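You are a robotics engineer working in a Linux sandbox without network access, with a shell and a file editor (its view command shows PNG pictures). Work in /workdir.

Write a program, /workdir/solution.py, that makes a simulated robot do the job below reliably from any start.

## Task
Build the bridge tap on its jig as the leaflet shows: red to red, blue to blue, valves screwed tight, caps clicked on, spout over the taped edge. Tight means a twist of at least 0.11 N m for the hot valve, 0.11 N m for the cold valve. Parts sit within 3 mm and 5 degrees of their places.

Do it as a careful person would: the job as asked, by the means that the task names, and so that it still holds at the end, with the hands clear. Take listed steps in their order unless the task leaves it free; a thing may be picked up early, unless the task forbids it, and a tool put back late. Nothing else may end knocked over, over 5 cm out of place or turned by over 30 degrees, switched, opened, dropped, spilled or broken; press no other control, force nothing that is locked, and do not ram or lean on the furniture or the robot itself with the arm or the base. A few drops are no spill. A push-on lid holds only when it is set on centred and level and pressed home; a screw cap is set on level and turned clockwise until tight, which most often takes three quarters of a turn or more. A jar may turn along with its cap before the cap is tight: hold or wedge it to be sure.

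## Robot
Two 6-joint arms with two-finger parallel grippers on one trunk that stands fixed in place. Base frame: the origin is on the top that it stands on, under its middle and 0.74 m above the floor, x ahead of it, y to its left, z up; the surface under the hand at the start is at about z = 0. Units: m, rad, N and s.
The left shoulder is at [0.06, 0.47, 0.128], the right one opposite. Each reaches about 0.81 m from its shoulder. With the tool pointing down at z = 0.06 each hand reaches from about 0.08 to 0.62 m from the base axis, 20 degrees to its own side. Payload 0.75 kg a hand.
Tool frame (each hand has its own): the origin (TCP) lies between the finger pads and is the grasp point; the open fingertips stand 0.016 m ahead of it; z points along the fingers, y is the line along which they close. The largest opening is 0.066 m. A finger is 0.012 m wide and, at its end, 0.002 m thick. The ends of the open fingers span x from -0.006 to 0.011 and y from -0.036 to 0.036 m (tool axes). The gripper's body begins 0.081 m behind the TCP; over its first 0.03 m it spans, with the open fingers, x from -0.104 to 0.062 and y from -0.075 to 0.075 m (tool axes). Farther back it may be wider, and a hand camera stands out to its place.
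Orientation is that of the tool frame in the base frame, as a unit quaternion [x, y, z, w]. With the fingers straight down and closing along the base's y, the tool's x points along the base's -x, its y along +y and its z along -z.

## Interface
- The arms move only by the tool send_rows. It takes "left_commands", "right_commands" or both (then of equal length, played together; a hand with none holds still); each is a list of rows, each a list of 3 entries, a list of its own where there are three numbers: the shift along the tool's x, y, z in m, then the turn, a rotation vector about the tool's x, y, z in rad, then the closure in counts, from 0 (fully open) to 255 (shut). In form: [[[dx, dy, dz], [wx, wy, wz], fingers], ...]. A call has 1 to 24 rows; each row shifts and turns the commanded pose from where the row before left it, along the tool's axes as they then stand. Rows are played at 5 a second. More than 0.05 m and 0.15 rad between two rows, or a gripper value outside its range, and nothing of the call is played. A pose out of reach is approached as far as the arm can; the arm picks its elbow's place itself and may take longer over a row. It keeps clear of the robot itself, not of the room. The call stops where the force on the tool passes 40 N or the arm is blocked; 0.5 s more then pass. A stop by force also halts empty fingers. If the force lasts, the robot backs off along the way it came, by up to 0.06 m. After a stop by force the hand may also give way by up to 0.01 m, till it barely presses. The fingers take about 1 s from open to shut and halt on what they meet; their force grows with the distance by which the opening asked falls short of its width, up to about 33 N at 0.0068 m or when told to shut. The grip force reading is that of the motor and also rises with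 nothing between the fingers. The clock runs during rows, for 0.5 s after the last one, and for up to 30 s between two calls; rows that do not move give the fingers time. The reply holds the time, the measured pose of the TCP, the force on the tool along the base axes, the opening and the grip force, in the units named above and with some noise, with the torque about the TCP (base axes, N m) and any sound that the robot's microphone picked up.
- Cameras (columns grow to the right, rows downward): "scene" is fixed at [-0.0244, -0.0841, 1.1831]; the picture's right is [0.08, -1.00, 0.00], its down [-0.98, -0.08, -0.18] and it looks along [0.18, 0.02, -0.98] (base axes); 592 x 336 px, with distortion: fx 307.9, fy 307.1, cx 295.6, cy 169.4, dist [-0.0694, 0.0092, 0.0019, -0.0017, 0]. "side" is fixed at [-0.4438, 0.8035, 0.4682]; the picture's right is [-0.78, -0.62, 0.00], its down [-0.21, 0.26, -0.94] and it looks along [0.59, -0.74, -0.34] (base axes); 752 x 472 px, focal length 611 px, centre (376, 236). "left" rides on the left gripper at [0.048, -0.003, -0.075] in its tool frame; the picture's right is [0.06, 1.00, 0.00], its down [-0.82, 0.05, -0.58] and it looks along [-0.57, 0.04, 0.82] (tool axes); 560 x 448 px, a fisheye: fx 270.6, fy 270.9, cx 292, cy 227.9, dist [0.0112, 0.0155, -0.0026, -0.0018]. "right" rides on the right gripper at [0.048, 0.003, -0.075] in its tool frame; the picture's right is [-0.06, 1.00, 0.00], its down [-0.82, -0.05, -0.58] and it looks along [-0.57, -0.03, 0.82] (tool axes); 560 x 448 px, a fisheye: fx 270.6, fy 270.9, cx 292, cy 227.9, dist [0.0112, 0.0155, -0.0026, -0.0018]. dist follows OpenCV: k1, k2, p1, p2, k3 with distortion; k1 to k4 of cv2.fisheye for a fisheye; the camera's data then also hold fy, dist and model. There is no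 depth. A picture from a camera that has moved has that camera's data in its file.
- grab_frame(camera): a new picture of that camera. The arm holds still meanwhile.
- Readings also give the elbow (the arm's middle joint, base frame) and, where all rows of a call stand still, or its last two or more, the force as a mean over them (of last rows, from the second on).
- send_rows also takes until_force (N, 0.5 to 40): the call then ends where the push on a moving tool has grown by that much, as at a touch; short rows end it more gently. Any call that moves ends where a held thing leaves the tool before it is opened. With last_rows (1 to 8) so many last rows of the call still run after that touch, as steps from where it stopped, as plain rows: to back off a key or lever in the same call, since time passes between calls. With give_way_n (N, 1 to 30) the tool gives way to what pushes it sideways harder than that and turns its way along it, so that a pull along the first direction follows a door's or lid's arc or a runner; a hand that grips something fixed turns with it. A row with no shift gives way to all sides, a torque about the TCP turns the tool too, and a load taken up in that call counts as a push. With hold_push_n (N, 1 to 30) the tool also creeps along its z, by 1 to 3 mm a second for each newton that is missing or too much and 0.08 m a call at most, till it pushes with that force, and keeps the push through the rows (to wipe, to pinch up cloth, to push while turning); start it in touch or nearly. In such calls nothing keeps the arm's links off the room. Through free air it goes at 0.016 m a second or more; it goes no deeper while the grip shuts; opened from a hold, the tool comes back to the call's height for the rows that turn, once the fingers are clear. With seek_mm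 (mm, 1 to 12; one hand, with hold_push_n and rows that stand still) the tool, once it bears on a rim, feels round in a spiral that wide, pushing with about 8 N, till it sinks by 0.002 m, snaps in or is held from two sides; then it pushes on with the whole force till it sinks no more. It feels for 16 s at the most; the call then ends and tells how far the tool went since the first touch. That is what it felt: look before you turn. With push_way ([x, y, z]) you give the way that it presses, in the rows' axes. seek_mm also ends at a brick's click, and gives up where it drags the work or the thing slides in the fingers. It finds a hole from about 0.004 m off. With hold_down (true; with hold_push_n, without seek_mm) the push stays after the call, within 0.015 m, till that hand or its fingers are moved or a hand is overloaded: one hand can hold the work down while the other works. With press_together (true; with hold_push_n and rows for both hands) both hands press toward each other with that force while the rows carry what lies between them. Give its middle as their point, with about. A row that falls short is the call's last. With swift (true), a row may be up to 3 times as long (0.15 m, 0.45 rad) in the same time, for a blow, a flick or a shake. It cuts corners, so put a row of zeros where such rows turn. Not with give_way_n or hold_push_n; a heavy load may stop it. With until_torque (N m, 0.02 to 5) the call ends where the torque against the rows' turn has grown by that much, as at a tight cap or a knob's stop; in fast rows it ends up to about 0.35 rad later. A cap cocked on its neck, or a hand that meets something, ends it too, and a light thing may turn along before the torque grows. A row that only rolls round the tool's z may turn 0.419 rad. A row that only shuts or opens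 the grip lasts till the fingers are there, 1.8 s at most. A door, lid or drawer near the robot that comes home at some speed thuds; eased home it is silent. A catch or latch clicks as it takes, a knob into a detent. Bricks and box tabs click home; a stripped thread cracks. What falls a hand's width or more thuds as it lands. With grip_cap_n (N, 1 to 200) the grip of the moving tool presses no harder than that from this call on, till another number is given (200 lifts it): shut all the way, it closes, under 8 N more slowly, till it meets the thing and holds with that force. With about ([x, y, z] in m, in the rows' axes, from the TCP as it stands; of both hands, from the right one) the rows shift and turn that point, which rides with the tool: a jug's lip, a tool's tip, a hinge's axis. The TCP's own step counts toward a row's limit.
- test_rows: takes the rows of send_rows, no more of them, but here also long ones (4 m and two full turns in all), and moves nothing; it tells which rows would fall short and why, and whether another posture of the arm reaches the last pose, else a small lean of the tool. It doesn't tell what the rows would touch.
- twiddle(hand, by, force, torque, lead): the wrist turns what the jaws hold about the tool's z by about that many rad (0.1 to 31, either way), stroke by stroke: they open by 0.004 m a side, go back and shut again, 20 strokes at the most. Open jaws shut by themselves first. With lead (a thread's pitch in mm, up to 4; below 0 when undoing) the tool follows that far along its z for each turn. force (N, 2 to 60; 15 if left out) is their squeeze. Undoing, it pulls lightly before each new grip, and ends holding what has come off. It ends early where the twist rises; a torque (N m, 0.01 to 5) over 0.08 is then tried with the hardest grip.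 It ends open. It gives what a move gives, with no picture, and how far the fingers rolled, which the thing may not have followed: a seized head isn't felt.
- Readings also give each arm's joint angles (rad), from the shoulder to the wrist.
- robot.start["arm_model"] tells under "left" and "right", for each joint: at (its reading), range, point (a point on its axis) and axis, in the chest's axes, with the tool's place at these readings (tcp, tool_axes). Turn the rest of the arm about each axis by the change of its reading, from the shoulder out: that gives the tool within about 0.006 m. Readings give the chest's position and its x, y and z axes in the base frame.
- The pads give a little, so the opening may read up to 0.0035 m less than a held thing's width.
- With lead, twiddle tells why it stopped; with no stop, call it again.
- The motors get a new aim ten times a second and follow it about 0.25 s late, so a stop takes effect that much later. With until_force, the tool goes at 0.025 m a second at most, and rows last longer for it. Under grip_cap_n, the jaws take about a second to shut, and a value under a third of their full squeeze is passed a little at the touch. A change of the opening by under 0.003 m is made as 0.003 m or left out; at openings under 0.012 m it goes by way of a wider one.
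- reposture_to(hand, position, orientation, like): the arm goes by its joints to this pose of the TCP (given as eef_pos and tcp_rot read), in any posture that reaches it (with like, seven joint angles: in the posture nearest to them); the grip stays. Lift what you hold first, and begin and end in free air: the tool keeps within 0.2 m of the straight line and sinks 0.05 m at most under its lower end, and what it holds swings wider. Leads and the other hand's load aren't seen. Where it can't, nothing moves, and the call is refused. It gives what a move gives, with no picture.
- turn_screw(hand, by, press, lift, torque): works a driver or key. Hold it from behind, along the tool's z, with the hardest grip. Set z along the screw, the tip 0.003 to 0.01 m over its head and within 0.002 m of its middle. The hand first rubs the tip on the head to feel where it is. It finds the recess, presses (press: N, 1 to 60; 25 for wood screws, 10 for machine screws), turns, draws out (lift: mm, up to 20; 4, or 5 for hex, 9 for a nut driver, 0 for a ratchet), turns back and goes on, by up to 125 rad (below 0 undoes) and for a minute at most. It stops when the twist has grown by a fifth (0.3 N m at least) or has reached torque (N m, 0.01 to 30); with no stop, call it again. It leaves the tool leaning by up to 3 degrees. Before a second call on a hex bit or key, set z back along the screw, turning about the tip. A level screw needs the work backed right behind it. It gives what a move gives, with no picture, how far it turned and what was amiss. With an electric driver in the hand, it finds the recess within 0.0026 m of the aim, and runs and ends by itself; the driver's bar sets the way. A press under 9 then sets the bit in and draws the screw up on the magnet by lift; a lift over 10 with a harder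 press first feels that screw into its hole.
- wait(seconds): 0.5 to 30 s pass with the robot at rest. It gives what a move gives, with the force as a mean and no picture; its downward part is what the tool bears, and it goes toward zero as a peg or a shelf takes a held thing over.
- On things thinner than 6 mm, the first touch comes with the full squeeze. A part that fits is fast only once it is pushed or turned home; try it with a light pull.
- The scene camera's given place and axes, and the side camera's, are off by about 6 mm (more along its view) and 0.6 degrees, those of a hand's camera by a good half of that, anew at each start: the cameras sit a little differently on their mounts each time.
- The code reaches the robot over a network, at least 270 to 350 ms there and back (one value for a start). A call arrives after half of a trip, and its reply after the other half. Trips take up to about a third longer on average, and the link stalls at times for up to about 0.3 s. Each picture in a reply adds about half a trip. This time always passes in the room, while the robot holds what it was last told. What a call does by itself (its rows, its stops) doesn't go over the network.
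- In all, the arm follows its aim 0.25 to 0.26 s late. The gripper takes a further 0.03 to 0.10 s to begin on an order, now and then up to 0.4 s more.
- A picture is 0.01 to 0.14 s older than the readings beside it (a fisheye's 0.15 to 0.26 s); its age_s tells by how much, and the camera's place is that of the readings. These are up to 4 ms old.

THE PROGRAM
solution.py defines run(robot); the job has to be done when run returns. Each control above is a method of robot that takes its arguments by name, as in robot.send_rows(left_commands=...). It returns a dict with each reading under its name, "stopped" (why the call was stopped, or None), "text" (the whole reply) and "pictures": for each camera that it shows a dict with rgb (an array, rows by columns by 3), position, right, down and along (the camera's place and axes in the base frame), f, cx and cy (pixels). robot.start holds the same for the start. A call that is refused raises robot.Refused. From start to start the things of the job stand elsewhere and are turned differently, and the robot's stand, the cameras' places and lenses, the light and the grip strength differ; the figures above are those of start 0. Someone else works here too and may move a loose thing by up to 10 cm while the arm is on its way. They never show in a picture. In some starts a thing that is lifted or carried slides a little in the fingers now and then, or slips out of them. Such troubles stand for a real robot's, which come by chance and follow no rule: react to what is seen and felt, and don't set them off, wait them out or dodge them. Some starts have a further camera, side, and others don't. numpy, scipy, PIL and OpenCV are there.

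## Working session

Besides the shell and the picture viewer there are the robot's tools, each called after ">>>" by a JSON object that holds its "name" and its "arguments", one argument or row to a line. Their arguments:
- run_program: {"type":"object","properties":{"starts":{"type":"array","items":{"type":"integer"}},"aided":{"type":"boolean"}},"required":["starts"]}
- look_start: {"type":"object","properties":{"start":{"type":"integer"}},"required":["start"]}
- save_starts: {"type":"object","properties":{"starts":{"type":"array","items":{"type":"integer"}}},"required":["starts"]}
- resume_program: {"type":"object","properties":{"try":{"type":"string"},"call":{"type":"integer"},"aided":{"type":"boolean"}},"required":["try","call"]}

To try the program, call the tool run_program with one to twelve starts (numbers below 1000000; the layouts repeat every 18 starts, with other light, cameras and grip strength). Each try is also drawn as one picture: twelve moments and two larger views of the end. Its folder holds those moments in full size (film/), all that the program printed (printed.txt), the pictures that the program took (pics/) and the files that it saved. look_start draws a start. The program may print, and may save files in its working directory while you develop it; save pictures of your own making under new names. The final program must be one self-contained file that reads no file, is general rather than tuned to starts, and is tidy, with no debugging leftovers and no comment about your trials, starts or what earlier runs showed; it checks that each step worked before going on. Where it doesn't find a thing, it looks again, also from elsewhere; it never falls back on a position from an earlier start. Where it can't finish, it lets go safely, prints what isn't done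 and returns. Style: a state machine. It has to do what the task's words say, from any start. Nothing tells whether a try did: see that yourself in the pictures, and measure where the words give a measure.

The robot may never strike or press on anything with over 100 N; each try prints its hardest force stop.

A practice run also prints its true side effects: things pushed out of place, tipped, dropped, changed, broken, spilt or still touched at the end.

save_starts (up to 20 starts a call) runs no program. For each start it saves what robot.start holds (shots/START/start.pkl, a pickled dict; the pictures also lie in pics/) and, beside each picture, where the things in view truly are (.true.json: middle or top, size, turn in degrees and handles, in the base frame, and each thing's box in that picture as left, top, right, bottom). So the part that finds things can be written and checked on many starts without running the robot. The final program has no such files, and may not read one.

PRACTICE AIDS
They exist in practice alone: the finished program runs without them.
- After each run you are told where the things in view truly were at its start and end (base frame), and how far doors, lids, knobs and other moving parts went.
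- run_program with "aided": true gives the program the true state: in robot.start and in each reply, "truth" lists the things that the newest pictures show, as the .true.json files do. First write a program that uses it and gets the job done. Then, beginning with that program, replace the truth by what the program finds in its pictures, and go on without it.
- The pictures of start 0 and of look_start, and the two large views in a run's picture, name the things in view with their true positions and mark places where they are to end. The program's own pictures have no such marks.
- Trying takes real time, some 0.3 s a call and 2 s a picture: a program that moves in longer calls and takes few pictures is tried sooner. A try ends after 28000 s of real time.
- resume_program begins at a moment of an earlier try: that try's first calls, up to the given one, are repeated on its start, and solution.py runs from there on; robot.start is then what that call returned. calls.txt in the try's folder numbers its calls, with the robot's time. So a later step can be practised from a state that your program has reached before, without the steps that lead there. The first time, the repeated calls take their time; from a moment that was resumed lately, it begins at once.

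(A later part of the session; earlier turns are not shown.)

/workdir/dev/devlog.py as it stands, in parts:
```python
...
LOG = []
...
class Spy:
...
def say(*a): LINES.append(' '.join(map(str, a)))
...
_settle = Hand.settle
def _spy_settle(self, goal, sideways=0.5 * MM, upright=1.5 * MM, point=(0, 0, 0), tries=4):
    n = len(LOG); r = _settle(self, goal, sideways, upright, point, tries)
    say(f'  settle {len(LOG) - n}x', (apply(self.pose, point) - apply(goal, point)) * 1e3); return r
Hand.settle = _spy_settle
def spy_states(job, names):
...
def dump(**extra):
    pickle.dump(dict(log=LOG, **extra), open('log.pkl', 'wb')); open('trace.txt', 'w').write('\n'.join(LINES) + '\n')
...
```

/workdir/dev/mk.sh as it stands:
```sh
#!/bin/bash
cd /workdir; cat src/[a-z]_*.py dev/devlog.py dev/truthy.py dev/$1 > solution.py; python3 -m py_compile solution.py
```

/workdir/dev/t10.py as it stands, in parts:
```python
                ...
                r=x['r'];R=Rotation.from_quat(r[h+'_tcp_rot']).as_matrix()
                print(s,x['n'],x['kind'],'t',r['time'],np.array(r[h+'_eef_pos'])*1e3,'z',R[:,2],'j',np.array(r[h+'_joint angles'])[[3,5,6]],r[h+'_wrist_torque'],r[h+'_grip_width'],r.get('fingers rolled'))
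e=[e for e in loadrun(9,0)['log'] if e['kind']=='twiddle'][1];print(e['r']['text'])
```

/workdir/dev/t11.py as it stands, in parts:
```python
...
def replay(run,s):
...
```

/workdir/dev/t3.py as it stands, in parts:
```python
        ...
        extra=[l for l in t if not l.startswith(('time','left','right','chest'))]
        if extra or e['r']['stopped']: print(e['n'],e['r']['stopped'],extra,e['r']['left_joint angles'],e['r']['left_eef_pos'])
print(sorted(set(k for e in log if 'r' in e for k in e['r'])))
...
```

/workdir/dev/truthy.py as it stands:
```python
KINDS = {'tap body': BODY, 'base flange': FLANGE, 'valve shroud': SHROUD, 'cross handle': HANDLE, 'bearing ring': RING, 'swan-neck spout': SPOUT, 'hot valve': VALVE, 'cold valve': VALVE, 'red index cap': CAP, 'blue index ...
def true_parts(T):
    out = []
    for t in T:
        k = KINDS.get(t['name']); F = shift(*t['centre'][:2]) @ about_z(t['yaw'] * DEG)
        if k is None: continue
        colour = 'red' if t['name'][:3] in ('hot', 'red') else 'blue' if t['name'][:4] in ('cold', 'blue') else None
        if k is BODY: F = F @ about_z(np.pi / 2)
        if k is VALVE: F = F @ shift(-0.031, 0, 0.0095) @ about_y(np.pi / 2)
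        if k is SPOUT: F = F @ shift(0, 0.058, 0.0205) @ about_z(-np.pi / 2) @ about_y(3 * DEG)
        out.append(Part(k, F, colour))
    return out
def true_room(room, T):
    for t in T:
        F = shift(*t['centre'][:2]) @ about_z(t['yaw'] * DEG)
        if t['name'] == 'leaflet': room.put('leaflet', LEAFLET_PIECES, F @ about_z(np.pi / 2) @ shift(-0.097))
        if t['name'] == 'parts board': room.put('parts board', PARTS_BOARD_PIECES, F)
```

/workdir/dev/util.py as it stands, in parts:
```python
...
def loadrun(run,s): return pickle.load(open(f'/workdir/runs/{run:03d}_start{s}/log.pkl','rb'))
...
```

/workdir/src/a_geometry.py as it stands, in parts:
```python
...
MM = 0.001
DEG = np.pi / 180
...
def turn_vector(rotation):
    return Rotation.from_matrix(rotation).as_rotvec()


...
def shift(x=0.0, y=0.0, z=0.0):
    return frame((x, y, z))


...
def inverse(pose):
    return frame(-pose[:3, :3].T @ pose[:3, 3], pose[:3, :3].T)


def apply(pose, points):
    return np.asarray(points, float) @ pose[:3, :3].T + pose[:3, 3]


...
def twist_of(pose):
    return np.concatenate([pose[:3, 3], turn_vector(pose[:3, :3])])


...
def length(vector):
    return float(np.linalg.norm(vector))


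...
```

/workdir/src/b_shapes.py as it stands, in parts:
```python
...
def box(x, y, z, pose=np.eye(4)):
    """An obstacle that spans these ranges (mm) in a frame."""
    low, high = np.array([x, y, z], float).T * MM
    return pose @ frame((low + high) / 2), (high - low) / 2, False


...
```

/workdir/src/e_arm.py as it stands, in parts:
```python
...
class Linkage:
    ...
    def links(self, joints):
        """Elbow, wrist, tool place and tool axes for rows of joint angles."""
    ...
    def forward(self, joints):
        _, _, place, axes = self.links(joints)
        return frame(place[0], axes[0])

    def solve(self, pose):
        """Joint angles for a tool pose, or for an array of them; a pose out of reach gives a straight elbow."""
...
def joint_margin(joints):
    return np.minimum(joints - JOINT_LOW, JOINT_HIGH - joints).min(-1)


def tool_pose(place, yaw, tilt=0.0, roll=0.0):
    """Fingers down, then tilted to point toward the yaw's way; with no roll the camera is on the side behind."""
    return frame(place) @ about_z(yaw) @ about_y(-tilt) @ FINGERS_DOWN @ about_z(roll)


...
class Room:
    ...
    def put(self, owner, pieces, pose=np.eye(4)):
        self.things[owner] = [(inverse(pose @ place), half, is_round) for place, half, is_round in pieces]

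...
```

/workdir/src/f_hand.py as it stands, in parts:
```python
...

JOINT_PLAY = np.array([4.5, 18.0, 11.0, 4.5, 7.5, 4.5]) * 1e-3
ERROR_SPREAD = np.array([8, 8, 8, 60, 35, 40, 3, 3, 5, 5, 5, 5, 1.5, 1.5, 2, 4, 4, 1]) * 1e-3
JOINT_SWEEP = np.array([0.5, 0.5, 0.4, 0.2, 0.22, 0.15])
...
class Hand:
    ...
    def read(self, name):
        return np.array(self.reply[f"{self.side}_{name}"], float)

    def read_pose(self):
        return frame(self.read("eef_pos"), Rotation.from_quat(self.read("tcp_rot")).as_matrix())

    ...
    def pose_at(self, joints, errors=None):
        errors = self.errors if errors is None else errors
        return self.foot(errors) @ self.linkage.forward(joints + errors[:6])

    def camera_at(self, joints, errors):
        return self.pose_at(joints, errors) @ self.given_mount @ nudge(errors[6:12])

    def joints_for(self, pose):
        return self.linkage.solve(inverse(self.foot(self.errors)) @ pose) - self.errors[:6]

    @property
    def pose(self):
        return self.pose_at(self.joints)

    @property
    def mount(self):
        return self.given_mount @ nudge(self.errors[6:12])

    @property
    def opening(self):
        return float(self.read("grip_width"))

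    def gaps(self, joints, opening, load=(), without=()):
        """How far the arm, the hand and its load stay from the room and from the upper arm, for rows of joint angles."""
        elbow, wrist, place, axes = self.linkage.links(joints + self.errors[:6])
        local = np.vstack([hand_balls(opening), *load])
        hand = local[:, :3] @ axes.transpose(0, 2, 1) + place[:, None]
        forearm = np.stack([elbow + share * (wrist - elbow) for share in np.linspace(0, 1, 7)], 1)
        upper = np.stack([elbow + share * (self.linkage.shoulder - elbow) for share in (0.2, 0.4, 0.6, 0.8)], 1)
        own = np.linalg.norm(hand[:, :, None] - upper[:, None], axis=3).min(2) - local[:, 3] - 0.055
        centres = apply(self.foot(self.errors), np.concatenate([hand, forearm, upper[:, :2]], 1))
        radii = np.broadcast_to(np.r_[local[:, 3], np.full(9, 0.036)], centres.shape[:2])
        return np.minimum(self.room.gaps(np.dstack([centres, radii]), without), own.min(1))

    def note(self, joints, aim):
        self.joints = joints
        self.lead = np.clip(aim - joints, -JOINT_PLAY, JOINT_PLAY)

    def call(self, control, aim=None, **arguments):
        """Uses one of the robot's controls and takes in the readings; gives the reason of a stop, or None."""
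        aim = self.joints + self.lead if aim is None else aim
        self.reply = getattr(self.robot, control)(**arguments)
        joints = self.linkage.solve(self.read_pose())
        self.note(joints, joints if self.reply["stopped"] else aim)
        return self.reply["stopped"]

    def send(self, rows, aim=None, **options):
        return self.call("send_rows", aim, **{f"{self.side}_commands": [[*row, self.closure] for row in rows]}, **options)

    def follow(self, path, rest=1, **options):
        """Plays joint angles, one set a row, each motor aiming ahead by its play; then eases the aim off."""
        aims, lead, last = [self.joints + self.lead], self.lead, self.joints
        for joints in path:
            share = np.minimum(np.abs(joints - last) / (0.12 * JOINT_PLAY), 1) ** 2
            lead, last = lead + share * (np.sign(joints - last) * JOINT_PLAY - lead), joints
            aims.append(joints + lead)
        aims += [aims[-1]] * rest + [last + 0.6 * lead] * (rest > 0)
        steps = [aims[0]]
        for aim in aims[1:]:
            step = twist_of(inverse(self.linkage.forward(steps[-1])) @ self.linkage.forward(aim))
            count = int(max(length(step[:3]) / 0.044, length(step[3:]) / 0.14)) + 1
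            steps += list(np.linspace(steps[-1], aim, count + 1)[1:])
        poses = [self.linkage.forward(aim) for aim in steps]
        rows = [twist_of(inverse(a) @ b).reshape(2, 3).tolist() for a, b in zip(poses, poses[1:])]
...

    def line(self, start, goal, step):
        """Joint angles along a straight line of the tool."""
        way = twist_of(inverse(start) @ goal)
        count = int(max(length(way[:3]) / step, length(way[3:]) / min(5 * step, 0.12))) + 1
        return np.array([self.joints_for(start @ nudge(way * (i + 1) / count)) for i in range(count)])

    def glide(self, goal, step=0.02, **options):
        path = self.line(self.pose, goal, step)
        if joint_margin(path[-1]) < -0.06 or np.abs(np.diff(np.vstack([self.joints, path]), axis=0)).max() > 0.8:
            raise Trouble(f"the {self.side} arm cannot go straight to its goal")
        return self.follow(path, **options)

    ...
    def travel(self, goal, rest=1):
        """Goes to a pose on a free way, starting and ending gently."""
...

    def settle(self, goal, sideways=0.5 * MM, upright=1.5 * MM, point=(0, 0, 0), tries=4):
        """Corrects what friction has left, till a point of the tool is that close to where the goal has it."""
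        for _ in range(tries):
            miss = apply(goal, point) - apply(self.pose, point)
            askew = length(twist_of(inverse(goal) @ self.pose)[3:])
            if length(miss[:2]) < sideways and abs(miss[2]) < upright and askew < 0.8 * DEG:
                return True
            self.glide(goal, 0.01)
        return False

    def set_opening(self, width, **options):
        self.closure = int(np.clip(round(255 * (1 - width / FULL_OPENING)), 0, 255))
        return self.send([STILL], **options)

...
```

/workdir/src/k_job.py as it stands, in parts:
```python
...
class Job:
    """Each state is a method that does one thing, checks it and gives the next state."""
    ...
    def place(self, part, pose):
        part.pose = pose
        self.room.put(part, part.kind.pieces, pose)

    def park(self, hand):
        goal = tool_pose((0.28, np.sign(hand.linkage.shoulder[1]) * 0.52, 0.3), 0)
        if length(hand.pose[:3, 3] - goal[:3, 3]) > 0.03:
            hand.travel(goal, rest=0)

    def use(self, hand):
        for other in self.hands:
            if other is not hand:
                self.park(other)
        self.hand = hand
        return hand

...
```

```bash
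cd /workdir && python3 - <<'E'
import re
p='src/f_hand.py';s=open(p).read()
s=s.replace('''JOINT_PLAY = np.array([4.5, 18.0, 11.0, 4.5, 7.5, 4.5]) * 1e-3
''','''JOINT_PLAY = np.array([2.5, 21.0, 7.0, 2.0, 4.0, 1.5]) * 1e-3
JOINT_JERK = np.array([2.0, 3.5, 3.0, 2.0, 2.0, 2.0]) * 1e-3
JOINT_SETS = [[j for j in range(6) if bits >> j & 1] for bits in range(64)]
EASE = 0.6
''')
a=s.index('    def note(self');b=s.index('    def line(self')
s=s[:a]+'''    @property
    def play(self):
        reach = length((self.linkage.links(self.joints)[1][0] - self.linkage.shoulder)[:2])
        return JOINT_PLAY * [1, min(0.1 + 2.4 * reach, 1), 1, 1, 1, 1]

    def note(self, joints, aim):
        self.joints = joints
        self.lead = np.clip(aim - joints, -self.play, self.play)

    def call(self, control, aim=None, **arguments):
        """Uses one of the robot's controls and takes in the readings; gives the reason of a stop, or None."""
        aim = self.joints + self.lead if aim is None else aim
        self.reply = getattr(self.robot, control)(**arguments)
        joints = self.linkage.solve(self.read_pose())
        self.note(joints, joints if self.reply["stopped"] or "hold_push_n" in arguments else aim)
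        return self.reply["stopped"]

    def send(self, rows, aim=None, **options):
        return self.call("send_rows", aim, **{f"{self.side}_commands": [[*row, self.closure] for row in rows]}, **options)

    def follow(self, path, rest=1, **options):
        """Plays joint angles, one set a row, each motor aiming ahead by its play; then eases the aim off."""
        play, first = self.play, self.joints
        aims, lead, last = [self.joints + self.lead], self.lead, self.joints
        for joints in path:
            share = np.minimum(np.abs(joints - last) / (0.05 * play + 3e-4), 1) ** 2
            lead, last = lead + share * (np.sign(joints - last) * play - lead), joints
            aims.append(joints + lead)
        if rest:
            lead = np.clip(lead, -EASE * play, EASE * play)
            aims += [aims[-1]] * rest + [last + lead]
        steps = [aims[0]]
        for aim in aims[1:]:
            step = twist_of(inverse(self.linkage.forward(steps[-1])) @ self.linkage.forward(aim))
            count = int(max(length(step[:3]) / 0.044, length(step[3:]) / 0.14)) + 1
            steps += list(np.linspace(steps[-1], aim, count + 1)[1:])
        poses = [self.linkage.forward(aim) for aim in steps]
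        rows = [twist_of(inverse(a) @ b).reshape(2, 3).tolist() for a, b in zip(poses, poses[1:])]
        for chunk in np.array_split(np.arange(len(rows)), (len(rows) + 23) // 24):
            stop = self.send([rows[i] for i in chunk], steps[chunk[-1] + 1], **options)
            if stop:
                return stop
        self.lead = np.where((self.joints - first) * np.sign(last - first) > 2.5e-3, lead, self.lead)
        return None

'''+s[b:]
a=s.index('    def settle(self');b=s.index('    def set_opening')
s=s[:a]+'''    def correction(self, goal, point, tolerance):
        """The joint changes that bring a point of the tool nearest to where the goal has it. A joint jerks as it
        breaks free, so only those move that do more good than harm. The tolerance is in mm and degrees."""
        weights = 1 / (np.array(tolerance)[[0, 0, 1, 2, 2, 3]] * ([MM] * 3 + [DEG] * 3))

        def miss(joints):
            pose = self.pose_at(joints)
            return weights * np.r_[apply(goal, point) - apply(pose, point), turn_vector(goal[:3, :3] @ pose[:3, :3].T)]

        error = miss(self.joints)
        slopes = np.stack([(error - miss(self.joints + 1e-6 * way)) / 1e-6 for way in np.eye(6)], 1)
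        best, least = np.zeros(6), error @ error - 0.5
        for moved in JOINT_SETS[1:]:
            change = np.zeros(6)
            change[moved] = np.linalg.lstsq(slopes[:, moved], error, rcond=None)[0]
            cost = np.square(error - slopes @ change).sum() + np.square(slopes * JOINT_JERK)[:, moved].sum()
            if cost < least:
                best, least = change, cost
        return best

    def settle(self, goal, point, tolerance, tries=4):
        """Corrects what friction has left; gives what is still missing at that point of the tool."""
        for _ in range(tries):
            change = self.correction(goal, point, tolerance)
            count = int(length(change * JOINT_SWEEP) / 0.005) + 1
            if not change.any() or self.follow(np.linspace(self.joints, self.joints + change, count + 1)[1:]):
                break
        return apply(goal, point) - apply(self.pose, point)

'''+s[b:]
open(p,'w').write(s)
p='dev/devlog.py';s=open(p).read()
a=s.index('def _spy_settle');b=s.index('Hand.settle = _spy')
s=s[:a]+'''def _spy_settle(self, goal, point, tolerance, tries=4):
    n = len(LOG); r0 = apply(self.pose, point) - apply(goal, point); r = _settle(self, goal, point, tolerance, tries)
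    say(f'  settle {len(LOG) - n}x', r0 * 1e3, -r * 1e3, turn_vector(self.pose[:3, :3] @ goal[:3, :3].T) / DEG); return r
'''+s[b:]
open(p,'w').write(s)
E
cat > dev/exp5.py <<'E'
def run(robot):
    global JOINT_PLAY, EASE
    job=Job(Spy(robot));true_room(job.room,robot.start['truth']);res=[]
    job.room.put('all',[box((-100,700),(-400,400),(0,130))])
    for p in true_parts(robot.start['truth']): job.place(p,p.pose)
    rng=np.random.default_rng(int(robot.start['left_eef_pos'][0]*1e4))
    PS=[[4.5,21,11,4.5,7.5,4.5],[2.5,21,7,2,4,1.5],[1.5,21,5.5,1,3,0.5]]
    try:
      for h in job.hands: job.park(h)
      for h in job.hands:
        job.use(h);k=0
        while k<15:
            side=np.sign(h.linkage.shoulder[1]);p=np.array([rng.uniform(0.2,0.36),side*rng.uniform(-0.05,0.17),rng.uniform(0.17,0.2)])
            g=tool_pose(p,np.arctan2(*(p-h.linkage.shoulder)[1::-1])+rng.uniform(-0.5,0.5),rng.choice([0,0,10,20,50])*DEG)
            if joint_margin(h.joints_for(shift(z=0.03)@g))<0.05: continue
            v=k%3;JOINT_PLAY=np.array(PS[v])*1e-3;k+=1
            try: h.travel(shift(z=0.025)@g)
            except Trouble: continue
            pt=(0,0,0.02);E=[];err=lambda g:(apply(h.pose,pt)-apply(g,pt))*1e3
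            E.append(err(shift(z=0.025)@g));h.glide(g,0.008);E.append(err(g));n=[]
            for i in range(4):
                n.append(h.correction(g,pt,(0.4,2,1,2))*1e3);q=h.joints;h.settle(g,pt,(0.4,2,1,2),1);E.append(err(g));n.append((h.joints-q)*1e3)
            g2=shift(z=-0.009)@g;n.append(h.correction(g2,pt,(0.4,2,1,2))*1e3);q=h.joints;h.settle(g2,pt,(0.4,2,1,2),1);E.append(err(g2));n.append((h.joints-q)*1e3)
            res.append(dict(v=v,E=np.array(E),n=np.array(n),side=h.side,lean=turn_vector(h.pose[:3,:3]@g[:3,:3].T)/DEG))
    except Exception as e: say(traceback.format_exc()[-900:]); print('ENDED', repr(e))
    dump(res=res)
E
dev/mk.sh exp5.py
```

```text
(no output)
```

>>> {"name": "run_program", "arguments": {
  "starts": [0,1,2],
  "aided": true
}}

```text
start 0: the program ran to its end; ended at 354 s after 174 calls; force stops 0; side effects: none; picture: runs/011_start0/film.png
truly, at the start (base frame, m): tap body middle [0.386, 0.35, 0.061], turned -87.0 degrees; base flange middle [0.139, 0.264, 0.008], turned 154.0 degrees; valve shroud middle [0.065, 0.078, 0.012], turned 46.0 degrees; cross handle middle [0.169, -0.023, 0.008], turned 148.0 degrees; base flange middle [0.144, 0.162, 0.008], turned -130.0 degrees; valve shroud middle [0.416, 0.004, 0.012], turned -153.0 degrees; cross handle middle [0.035, -0.281, 0.008], turned -93.0 degrees; bearing ring middle [0.082, 0.352, 0.005], turned -122.0 degrees; swan-neck spout middle [0.23, -0.311, 0.116], turned -97.0 degrees; hot valve middle [0.408, -0.157, 0.01], turned 30.0 degrees; red index cap middle [0.455, -0.379, 0.007], turned -109.0 degrees; cold valve middle [0.181, 0.065, 0.01], turned -98.0 degrees; blue index cap middle [0.427, 0.063, 0.007], turned -105.0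 degrees; parts board middle [0.255, -0.259, 0.025], turned -97.0 degrees; leaflet middle [0.601, 0.118, 0.133], turned -88.0 degrees
truly, at the end (base frame, m): tap body middle [0.386, 0.35, 0.061], turned -87.0 degrees; base flange middle [0.139, 0.264, 0.008], turned 154.0 degrees; valve shroud middle [0.065, 0.078, 0.012], turned 46.0 degrees; cross handle middle [0.169, -0.023, 0.008], turned 148.0 degrees; base flange middle [0.144, 0.162, 0.008], turned -130.0 degrees; valve shroud middle [0.416, 0.004, 0.012], turned -153.0 degrees; cross handle middle [0.035, -0.281, 0.008], turned -93.0 degrees; bearing ring middle [0.082, 0.352, 0.005], turned -122.0 degrees; swan-neck spout middle [0.23, -0.311, 0.116], turned -97.0 degrees; hot valve middle [0.408, -0.157, 0.01], turned 30.0 degrees; red index cap middle [0.455, -0.379, 0.007], turned -109.0 degrees; cold valve middle [0.181, 0.065, 0.01], turned -98.0 degrees; blue index cap middle [0.427, 0.063, 0.007], turned -105.0 degrees; parts board middle [0.255, -0.259, 0.025], turned -97.0 degrees; leaflet middle [0.601, 0.118, 0.133], turned -88.0 degrees

start 1: the program ran to its end; ended at 342 s after 167 calls; force stops 0; side effects: none; picture: runs/011_start1/film.png
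truly, at the start (base frame, m): tap body middle [0.278, 0.263, 0.061], turned -105.0 degrees; base flange middle [0.094, 0.309, 0.008], turned -166.0 degrees; valve shroud middle [0.379, -0.091, 0.012], turned -111.0 degrees; cross handle middle [0.023, -0.287, 0.008], turned -113.0 degrees; base flange middle [0.11, 0.228, 0.008], turned 43.0 degrees; valve shroud middle [0.403, 0.275, 0.012], turned -37.0 degrees; cross handle middle [0.169, -0.352, 0.008], turned -167.0 degrees; bearing ring middle [0.015, 0.127, 0.005], turned -149.0 degrees; swan-neck spout middle [0.312, -0.395, 0.116], turned -90.0 degrees; hot valve middle [0.367, -0.17, 0.01], turned -177.0 degrees; red index cap middle [0.134, 0.035, 0.007], turned 23.0 degrees; cold valve middle [0.423, -0.485, 0.01], turned 175.0 degrees; blue index cap middle [0.139, -0.287, 0.007], turned 44.0 degrees; parts board middle [0.33, -0.34, 0.025], turned -90.0 degrees; mug middle [0.6, -0.65, 0.048], turned -160.0 degrees
truly, at the end (base frame, m): tap body middle [0.278, 0.263, 0.061], turned -105.0 degrees; base flange middle [0.094, 0.309, 0.008], turned -166.0 degrees; valve shroud middle [0.379, -0.091, 0.012], turned -111.0 degrees; cross handle middle [0.023, -0.287, 0.008], turned -113.0 degrees; base flange middle [0.11, 0.228, 0.008], turned 43.0 degrees; valve shroud middle [0.403, 0.275, 0.012], turned -37.0 degrees; cross handle middle [0.169, -0.352, 0.008], turned -167.0 degrees; bearing ring middle [0.015, 0.127, 0.005], turned -149.0 degrees; swan-neck spout middle [0.312, -0.395, 0.116], turned -90.0 degrees; hot valve middle [0.367, -0.17, 0.01], turned -177.0 degrees; red index cap middle [0.134, 0.035, 0.007], turned 23.0 degrees; cold valve middle [0.423, -0.485, 0.01], turned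 175.0 degrees; blue index cap middle [0.139, -0.287, 0.007], turned 44.0 degrees; parts board middle [0.33, -0.34, 0.025], turned -90.0 degrees; leaflet middle [0.557, -0.021, 0.133], turned -92.0 degrees

start 2: the program ran to its end; ended at 397 s after 200 calls; force stops 0; side effects: none; picture: runs/011_start2/film.png
truly, at the start (base frame, m): tap body middle [0.299, 0.418, 0.061], turned 7.0 degrees; base flange middle [0.149, 0.098, 0.008], turned 16.0 degrees; valve shroud middle [0.393, 0.205, 0.012], turned -146.0 degrees; cross handle middle [0.328, -0.259, 0.008], turned 163.0 degrees; base flange middle [0.228, 0.306, 0.008], turned 111.0 degrees; valve shroud middle [0.473, 0.037, 0.012], turned -166.0 degrees; cross handle middle [0.181, -0.323, 0.008], turned 11.0 degrees; bearing ring middle [0.053, -0.069, 0.005], turned 114.0 degrees; swan-neck spout middle [0.482, -0.342, 0.116], turned -100.0 degrees; hot valve middle [0.476, -0.048, 0.01], turned -101.0 degrees; red index cap middle [0.238, 0.014, 0.007], turned -167.0 degrees; cold valve middle [0.236, -0.092, 0.01], turned -114.0 degrees; blue index cap middle [0.2, -0.246, 0.007], turned -78.0 degrees; parts board middle [0.51, -0.291, 0.025], turned -100.0 degrees; leaflet middle [0.637, 0.172, 0.133], turned -98.0 degrees
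truly, at the end (base frame, m): tap body middle [0.299, 0.418, 0.061], turned 7.0 degrees; base flange middle [0.149, 0.098, 0.008], turned 16.0 degrees; valve shroud middle [0.393, 0.205, 0.012], turned -146.0 degrees; cross handle middle [0.328, -0.259, 0.008], turned 163.0 degrees; base flange middle [0.228, 0.306, 0.008], turned 111.0 degrees; valve shroud middle [0.473, 0.037, 0.012], turned -166.0 degrees; cross handle middle [0.181, -0.323, 0.008], turned 11.0 degrees; bearing ring middle [0.053, -0.069, 0.005], turned 114.0 degrees; swan-neck spout middle [0.482, -0.342, 0.116], turned -100.0 degrees; hot valve middle [0.476, -0.048, 0.01], turned -101.0 degrees; red index cap middle [0.238, 0.014, 0.007], turned -167.0 degrees; cold valve middle [0.236, -0.092, 0.01], turned -114.0 degrees; blue index cap middle [0.2, -0.246, 0.007], turned -78.0 degrees; leaflet middle [0.637, 0.172, 0.133], turned -98.0 degrees; parts board middle [0.51, -0.291, 0.025], turned -100.0 degrees
```

```bash
cd /workdir/dev && cat > t13.py <<'E'
from lib import *
import sys
np.set_printoptions(precision=2)
R=[r for s in (0,1,2) for r in loadrun(int(sys.argv[1]),s)['res']]
for v in sorted({r['v'] for r in R}):
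    E=np.array([r['E'] for r in R if r['v']==v]);lat=np.hypot(E[...,0],E[...,1]);N=np.array([r['n'] for r in R if r['v']==v])
    print(v,len(E),'lat rms',np.sqrt((lat**2).mean(0)),'max',lat.max(0),'\n   z rms',np.sqrt((E[...,2]**2).mean(0)),'z mean',E[...,2].mean(0),'active',N[:,::2].any(2).mean(0),'lean',np.abs([r['lean'] for r in R if r['v']==v]).max(0))
    for j in range(6):
        a=N[:,::2,j].ravel();b=N[:,1::2,j].ravel();m=a!=0
        print('   j',j,m.sum(),'|want| %.1f over %.1f sd %.1f; idle sd %.1f'%(np.abs(a[m]).mean(),((b-a)*np.sign(a))[m].mean(),((b-a)*np.sign(a))[m].std(),b[~m&N[:,::2].any(2).ravel()].std()))
E
python3 t13.py 11 2>/dev/null
```

```text
0 30 lat rms [1.86 2.51 1.53 1.5  1.48 1.46 1.94] max [3.47 6.37 3.43 3.97 3.18 3.06 3.21] 
   z rms [4.79 4.67 2.19 1.49 1.23 1.34 1.81] z mean [-0.04 -3.66  0.05 -0.48  0.24  0.34 -0.74] active [1.   0.83 0.8  0.67 1.  ] lean [1.96 1.32 1.45]
   j 0 0 |want| nan over nan sd nan; idle sd 0.8
   j 1 72 |want| 11.6 over 2.1 sd 3.7; idle sd 1.1
   j 2 2 |want| 24.1 over 13.6 sd 4.2; idle sd 3.1
   j 3 96 |want| 8.0 over 3.5 sd 4.6; idle sd 4.8
   j 4 94 |want| 7.3 over 6.4 sd 5.5; idle sd 3.5
   j 5 89 |want| 9.4 over 3.5 sd 5.4; idle sd 4.7
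1 30 lat rms [2.33 1.6  0.97 0.81 0.78 0.84 1.01] max [4.15 3.54 2.47 2.26 1.67 2.33 1.72] 
   z rms [4.05 2.6  2.03 1.28 1.17 1.43 1.46] z mean [ 3.12 -1.16 -0.72 -0.52 -0.48 -0.79 -0.02] active [0.87 0.77 0.6  0.53 1.  ] lean [1.65 1.23 0.89]
   j 0 0 |want| nan over nan sd nan; idle sd 1.1
   j 1 54 |want| 11.6 over 1.7 sd 3.7; idle sd 0.9
   j 2 0 |want| nan over nan sd nan; idle sd 2.5
   j 3 71 |want| 6.7 over 0.9 sd 9.6; idle sd 5.5
   j 4 72 |want| 4.9 over 1.5 sd 4.2; idle sd 3.7
   j 5 74 |want| 7.2 over -0.5 sd 10.3; idle sd 4.7
2 30 lat rms [1.71 1.35 1.   0.89 0.78 0.63 1.1 ] max [3.26 3.36 2.79 1.8  2.16 1.26 2.39] 
   z rms [3.26 2.47 1.63 1.35 1.32 1.14 1.99] z mean [ 1.47 -1.09 -0.53  0.04 -0.11 -0.06 -0.46] active [0.8  0.67 0.47 0.43 1.  ] lean [1.7  1.42 1.11]
   j 0 0 |want| nan over nan sd nan; idle sd 1.1
   j 1 49 |want| 12.1 over 1.9 sd 3.4; idle sd 1.1
   j 2 3 |want| 26.2 over -4.5 sd 7.4; idle sd 3.3
   j 3 69 |want| 5.8 over 2.8 sd 9.0; idle sd 3.8
   j 4 70 |want| 5.8 over 0.9 sd 4.9; idle sd 4.7
   j 5 63 |want| 7.1 over 0.8 sd 10.0; idle sd 5.5
```

```bash
cd /workdir/dev && cat > t14.py <<'E'
from t11 import *
np.set_printoptions(precision=1)
L={e['n']:e for e in loadrun(11,0)['log']};O=replay(11,0)
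D=[]
for o in O:
    r=L[o['n']]['r'];J=np.array(r[o['h']+'_joint angles'])[[0,1,3,4,5,6]];o['J']=J;D.append(J-o['q'])
D=np.array(D)*1e3;print(D.mean(0),D.std(0))
for a,o in list(zip(O,O[1:]))[14:44]:
    print(o['n'],len(o['aims'])-1,'daim',(o['aims'][-1]-o['aims'][0])*1e3,'dJ',(o['J']-a['J'])*1e3,'dq',(o['q']-a['q'])*1e3,'%.2f'%o['q'][4])
E
python3 t14.py
```

```text
[-0.1 -0.1 -0.4 -0.2  0.9 -0.7] [0.8 0.9 1.1 2.2 1.4 2.4]
17 3 daim [ 0.2 32.5 -2.4 -0.1  1.3 -0. ] dJ [ 0.  5. -4.  2.  3.  0.] dq [ 0.3  5.1 -0.8 -0.1  0.2  0.2] 1.74
18 6 daim [  0.1   0.1  34.2  -0.1 -26.   -0.1] dJ [  0.   0.  25.   2. -22.   1.] dq [ -0.6   2.2  21.1   1.7 -19.7  -0.1] 1.72
19 11 daim [  41.  -370.4  489.7   42.9 -309.5   -3.2] dJ [  37. -351.  508.   45. -318.   -7.] dq [  37.1 -352.1  508.5   46.1 -318.8   -8.6] 1.40
20 5 daim [  2.8  29.8  63.7 -12.5 -73.7   8.6] dJ [  5.   5.  64. -16. -72.   9.] dq [  5.5   4.   65.4 -15.5 -71.5  10.7] 1.33
21 3 daim [ 0.  -0.   0.   8.3 -4.6  0. ] dJ [ 0.  0. -2.  7. -1.  0.] dq [-0.1  1.5 -2.2  8.2 -1.2  0.2] 1.33
22 3 daim [ -0.1   0.   -2.2 -10.4   3.   -0. ] dJ [ 0.  0.  0. -7.  0.  0.] dq [-0.4  0.1 -0.9 -7.  -0.2 -2.1] 1.33
23 3 daim [-0.4  0.  -0.9  8.4  0.  -1.8] dJ [ 0.  0. -3.  4.  1.  0.] dq [ 0.7 -0.1 -3.6  3.3  1.9  3.1] 1.33
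24 4 daim [ 0.1 20.8 -3.8 -0.1 16.2 -6. ] dJ [ 0. 21. -2.  3. 14. -5.] dq [ 0.9 22.  -1.6  2.  14.7 -5.5] 1.35
25 11 daim [  33.2 -374.3  424.7 -205.1 -258.4  706.4] dJ [  33. -356.  422. -206. -258.  700.] dq [  31.5 -357.7  422.2 -206.3 -258.8  699.8] 1.09
26 6 daim [  1.8  49.8  65.1  -2.6 -67.4  16.1] dJ [  2.  28.  65.  -1. -64.  21.] dq [  2.8  29.8  64.5  -1.8 -63.9  20.5] 1.02
27 3 daim [ 0.   0.   0.  -3.5 -0.   3.1] dJ [ 0.  2.  0.  0. -2.  0.] dq [-0.9 -1.   1.6  1.5 -5.  -1. ] 1.02
28 3 daim [ -0.9 -27.9   0.3  -3.5  -0.4  -0.5] dJ [ 0. -9.  0. -9. -2.  1.] dq [  1.   -6.9  -0.3 -11.4   0.4   1.6] 1.02
29 3 daim [ 0.   0.  -0.   7.5 -0.  -0. ] dJ [ 0.  0.  0. 12. -2. -3.] dq [-1.3 -0.5 -0.5 12.9  0.4 -2. ] 1.02
30 3 daim [-0.3 26.7 -0.3 -7.3  0.2 -4.3] dJ [-2. 12.  0. -9.  0.  0.] dq [-0.7 11.2  1.3 -7.5 -2.2 -0.4] 1.02
31 4 daim [-0.7 12.6 -0.1  6.6  1.5  8.3] dJ [ 0. 11.  0.  6.  6.  5.] dq [-0.5 10.9 -0.6  6.   4.4  5.3] 1.02
32 10 daim [ -86.9 -273.5  323.6 -337.  -593.6  111.7] dJ [ -85. -264.  326. -341. -597.  117.] dq [ -85.9 -262.2  325.6 -345.2 -597.2  120.9] 0.42
33 6 daim [  4.4  64.4  54.5 -99.6 -67.8 109.5] dJ [  3.  49.  49. -87. -60.  99.] dq [  2.9  48.1  48.7 -81.1 -57.7  94.1] 0.37
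34 3 daim [ 0.   0.   0.  -7.5  0.   6.8] dJ [  0.   0.   0. -16.   0.  14.] dq [  2.6   1.1  -1.  -24.2   2.7  23.4] 0.37
35 3 daim [ 0.6 -0.  -1.   7.3  1.2 -4.1] dJ [ 2.  0.  0. -5.  0.  9.] dq [ 1.2 -0.4  1.9 -2.1 -2.2  3.8] 0.37
36 4 daim [ 0.8 15.7 -0.1  4.1  6.8  3.7] dJ [  0.  21.   0.  30.   4. -24.] dq [ -2.8  19.6  -0.3  33.4   1.2 -30. ] 0.37
37 19 daim [    4.5   546.2 -1038.1   653.7   896.9  -890.6] dJ [    5.   550. -1040.   633.   900.  -869.] dq [    6.4   551.3 -1041.1   634.6   901.6  -868.8] 1.27
38 6 daim [ -7.  -22.5 105.9   4.3 -98.7  -7. ] dJ [  -8.    0.  110.    7. -108.  -13.] dq [  -7.6   -0.5  110.5    5.1 -108.   -11.4] 1.16
39 4 daim [ -0.   -7.6  -0.1  14.7  -0.  -15.2] dJ [  0.  -4.   0.  18.   4. -14.] dq [  0.4  -3.5  -1.9  17.9   4.9 -13.7] 1.17
40 3 daim [ 0.4 -4.6 -1.9 -9.6 -0.2 -0. ] dJ [ 0. -7.  0. -9. -2. -1.] dq [-0.5 -6.1  0.9 -7.9 -2.  -1.4] 1.17
41 3 daim [ 0.  -0.   0.  10.4 -1.2  0. ] dJ [ 1.  0.  0. 11.  0.  0.] dq [ 0.5 -0.9  0.3 11.  -0.4 -0.3] 1.16
42 3 daim [  0.    0.    0.  -12.7  -0.4   5.6] dJ [  0.   0.  -5. -16.   2.   7.] dq [ -0.6  -1.3  -3.4 -14.7   0.2   5.7] 1.16
43 5 daim [  0.2  43.2  -2.1  14.   16.6 -14. ] dJ [ -1.  21.  -2.  12.  17. -16.] dq [ -0.5  22.6  -1.5  12.3  17.4 -14.6] 1.18
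44 14 daim [-147.7 -568.4  617.1  118.5  -67.3 -383.5] dJ [-145. -558.  618.  122.  -75. -379.] dq [-145.  -557.4  616.5  120.8  -72.4 -379.4] 1.11
45 6 daim [ -2.5  52.7  65.    1.6 -63.5 -19.6] dJ [ -2.  36.  64.   2. -63. -17.] dq [ -2.7  36.3  62.8   2.6 -61.1 -18.2] 1.05
46 3 daim [ -0.1 -25.7  -0.    0.1   0.1  -2.9] dJ [  0. -10.   2.  -3.   0.   0.] dq [  1.7 -11.    2.9  -4.8  -1.5   1.1] 1.05
```

```bash
cd /workdir/dev && cat > t14.py <<'E'
from t11 import *
np.set_printoptions(precision=2)
for s in (0,1,2):
  L={e['n']:e for e in loadrun(11,s)['log']};O=replay(11,s)
  for h in('left','right'):
    J=np.array([np.array(L[o['n']]['r'][h+'_joint angles'])[[0,1,3,4,5,6]] for o in O if o['h']==h]);lk=[o for o in O if o['h']==h][0]['lk']
    P=np.array([L[o['n']]['r'][h+'_eef_pos'] for o in O if o['h']==h]);T=2*np.pi/4096
    z=np.exp(2j*np.pi*J/T).mean(0);off=np.angle(z)/2/np.pi*T
    S=np.round((J-off)/T)*T+off
    print(s,h,'coh',np.abs(z),'off',off*1e3,'raw',((lk.links(J)[2]-P)*1e3).std(0),'snap',((lk.links(S)[2]-P)*1e3).std(0),((lk.links(S)[2]-P)*1e3).mean(0))
E
python3 t14.py
```

```text
0 left coh [0.17 0.08 0.08 0.14 0.08 0.09] off [-0.72  0.09  0.26  0.49  0.12  0.52] raw [0.32 0.24 0.37] snap [0.36 0.24 0.42] [-0.02  0.09  0.09]
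0 right coh [0.1  0.17 0.13 0.11 0.18 0.11] off [-0.09 -0.49 -0.73 -0.26 -0.36  0.43] raw [0.3  0.2  0.32] snap [0.36 0.27 0.44] [-0.02 -0.1   0.12]
1 left coh [0.02 0.11 0.12 0.06 0.11 0.15] off [ 0.41  0.03 -0.6   0.18 -0.53 -0.69] raw [0.32 0.23 0.38] snap [0.4  0.26 0.42] [-0.1   0.24 -0.07]
1 right coh [0.39 0.15 0.09 0.08 0.06 0.02] off [-0.73 -0.08 -0.64  0.61  0.51 -0.74] raw [0.25 0.2  0.33] snap [0.32 0.23 0.4 ] [-0.01  0.17 -0.05]
2 left coh [0.18 0.12 0.09 0.1  0.09 0.05] off [-0.33 -0.21  0.17  0.55 -0.73  0.63] raw [0.29 0.22 0.37] snap [0.33 0.25 0.43] [-0.06  0.28 -0.18]
2 right coh [0.17 0.01 0.15 0.19 0.12 0.27] off [-0.69  0.43 -0.24 -0.05  0.4   0.41] raw [0.3  0.21 0.35] snap [0.33 0.24 0.37] [-0.02  0.1  -0.14]
```

```bash
cd /workdir/dev && cat > t14.py <<'E'
from t11 import *
np.set_printoptions(precision=1)
SEQ=[]
for run,s in ((11,0),(11,1),(11,2)):
  L={e['n']:e for e in loadrun(run,s)['log']};O=replay(run,s)
  for o in O: o['J']=np.array(L[o['n']]['r'][o['h']+'_joint angles'])[[0,1,3,4,5,6]]
  for a,o in zip(O,O[1:]):
    if a['h']==o['h']: SEQ.append((np.diff(o['aims'],axis=0),o['J']-a['J'],np.abs(o['J']-a['J']).max()<0.04 and o['J'][4]>0.7,a['J']))
for j,Ps in enumerate([[1,2,3,4,5],[12,14,16,18,20],[3,5,7,9,11],[.5,1,1.5,2,3,4],[1,2,3,4,5,6],[.5,1,2,3,4]]):
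  out=[]
  for P in np.array(Ps)*1e-3:
    f=0;R=[]
    for dA,dJ,small,J in SEQ:
        q=0
        for d in dA[:,j]:
            f+=d
            if abs(f)>P: q+=f-np.sign(f)*P;f=np.sign(f)*P
        r=dJ[j]-q
        if small: R.append((r,q,np.abs(dA[:,j]).sum()));f=np.clip(f-r,-P,P)
    R=np.array(R)*1e3;m=R[:,2]>3
    out.append('P%.1f: %.2f (over %.1f)'%(P*1e3,np.sqrt((R[m,0]**2).mean()),(R[m,0]*np.sign(R[m,1])).mean()))
  print(j,m.sum(),out,'idle sd %.2f mean %.2f'%(R[~m,0].std(),R[~m,0].mean()))
E
python3 t14.py
```

```text
0 0 ['P1.0: nan (over nan)', 'P2.0: nan (over nan)', 'P3.0: nan (over nan)', 'P4.0: nan (over nan)', 'P5.0: nan (over nan)'] idle sd 1.01 mean 0.00
1 135 ['P12.0: 11.07 (over -7.4)', 'P14.0: 8.62 (over -5.1)', 'P16.0: 6.44 (over -3.3)', 'P18.0: 4.75 (over -1.5)', 'P20.0: 4.05 (over 0.1)'] idle sd 0.90 mean -0.25
2 12 ['P3.0: 4.91 (over -1.7)', 'P5.0: 5.02 (over -1.2)', 'P7.0: 5.02 (over -0.9)', 'P9.0: 5.42 (over -0.4)', 'P11.0: 6.07 (over -0.0)'] idle sd 3.27 mean 0.20
3 143 ['P0.5: 3.26 (over -1.1)', 'P1.0: 3.24 (over -1.1)', 'P1.5: 2.99 (over -0.7)', 'P2.0: 2.82 (over -0.3)', 'P3.0: 2.82 (over 0.5)', 'P4.0: 3.28 (over 1.1)'] idle sd 2.35 mean 0.21
4 162 ['P1.0: 4.79 (over -1.8)', 'P2.0: 4.52 (over -1.3)', 'P3.0: 4.31 (over -0.3)', 'P4.0: 4.46 (over 0.8)', 'P5.0: 5.01 (over 1.6)', 'P6.0: 5.65 (over 1.8)'] idle sd 3.31 mean 0.65
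5 131 ['P0.5: 3.88 (over -1.1)', 'P1.0: 3.78 (over -1.1)', 'P2.0: 3.49 (over -0.3)', 'P3.0: 3.54 (over 0.5)', 'P4.0: 3.95 (over 1.1)'] idle sd 2.10 mean -0.27/workdir/dev/t14.py:21: RuntimeWarning: Mean of empty slice.
  out.append('P%.1f: %.2f (over %.1f)'%(P*1e3,np.sqrt((R[m,0]**2).mean()),(R[m,0]*np.sign(R[m,1])).mean()))
numpy/_core/_methods.py:144: RuntimeWarning: invalid value encountered in scalar divide
  ret = ret.dtype.type(ret / rcount)
```

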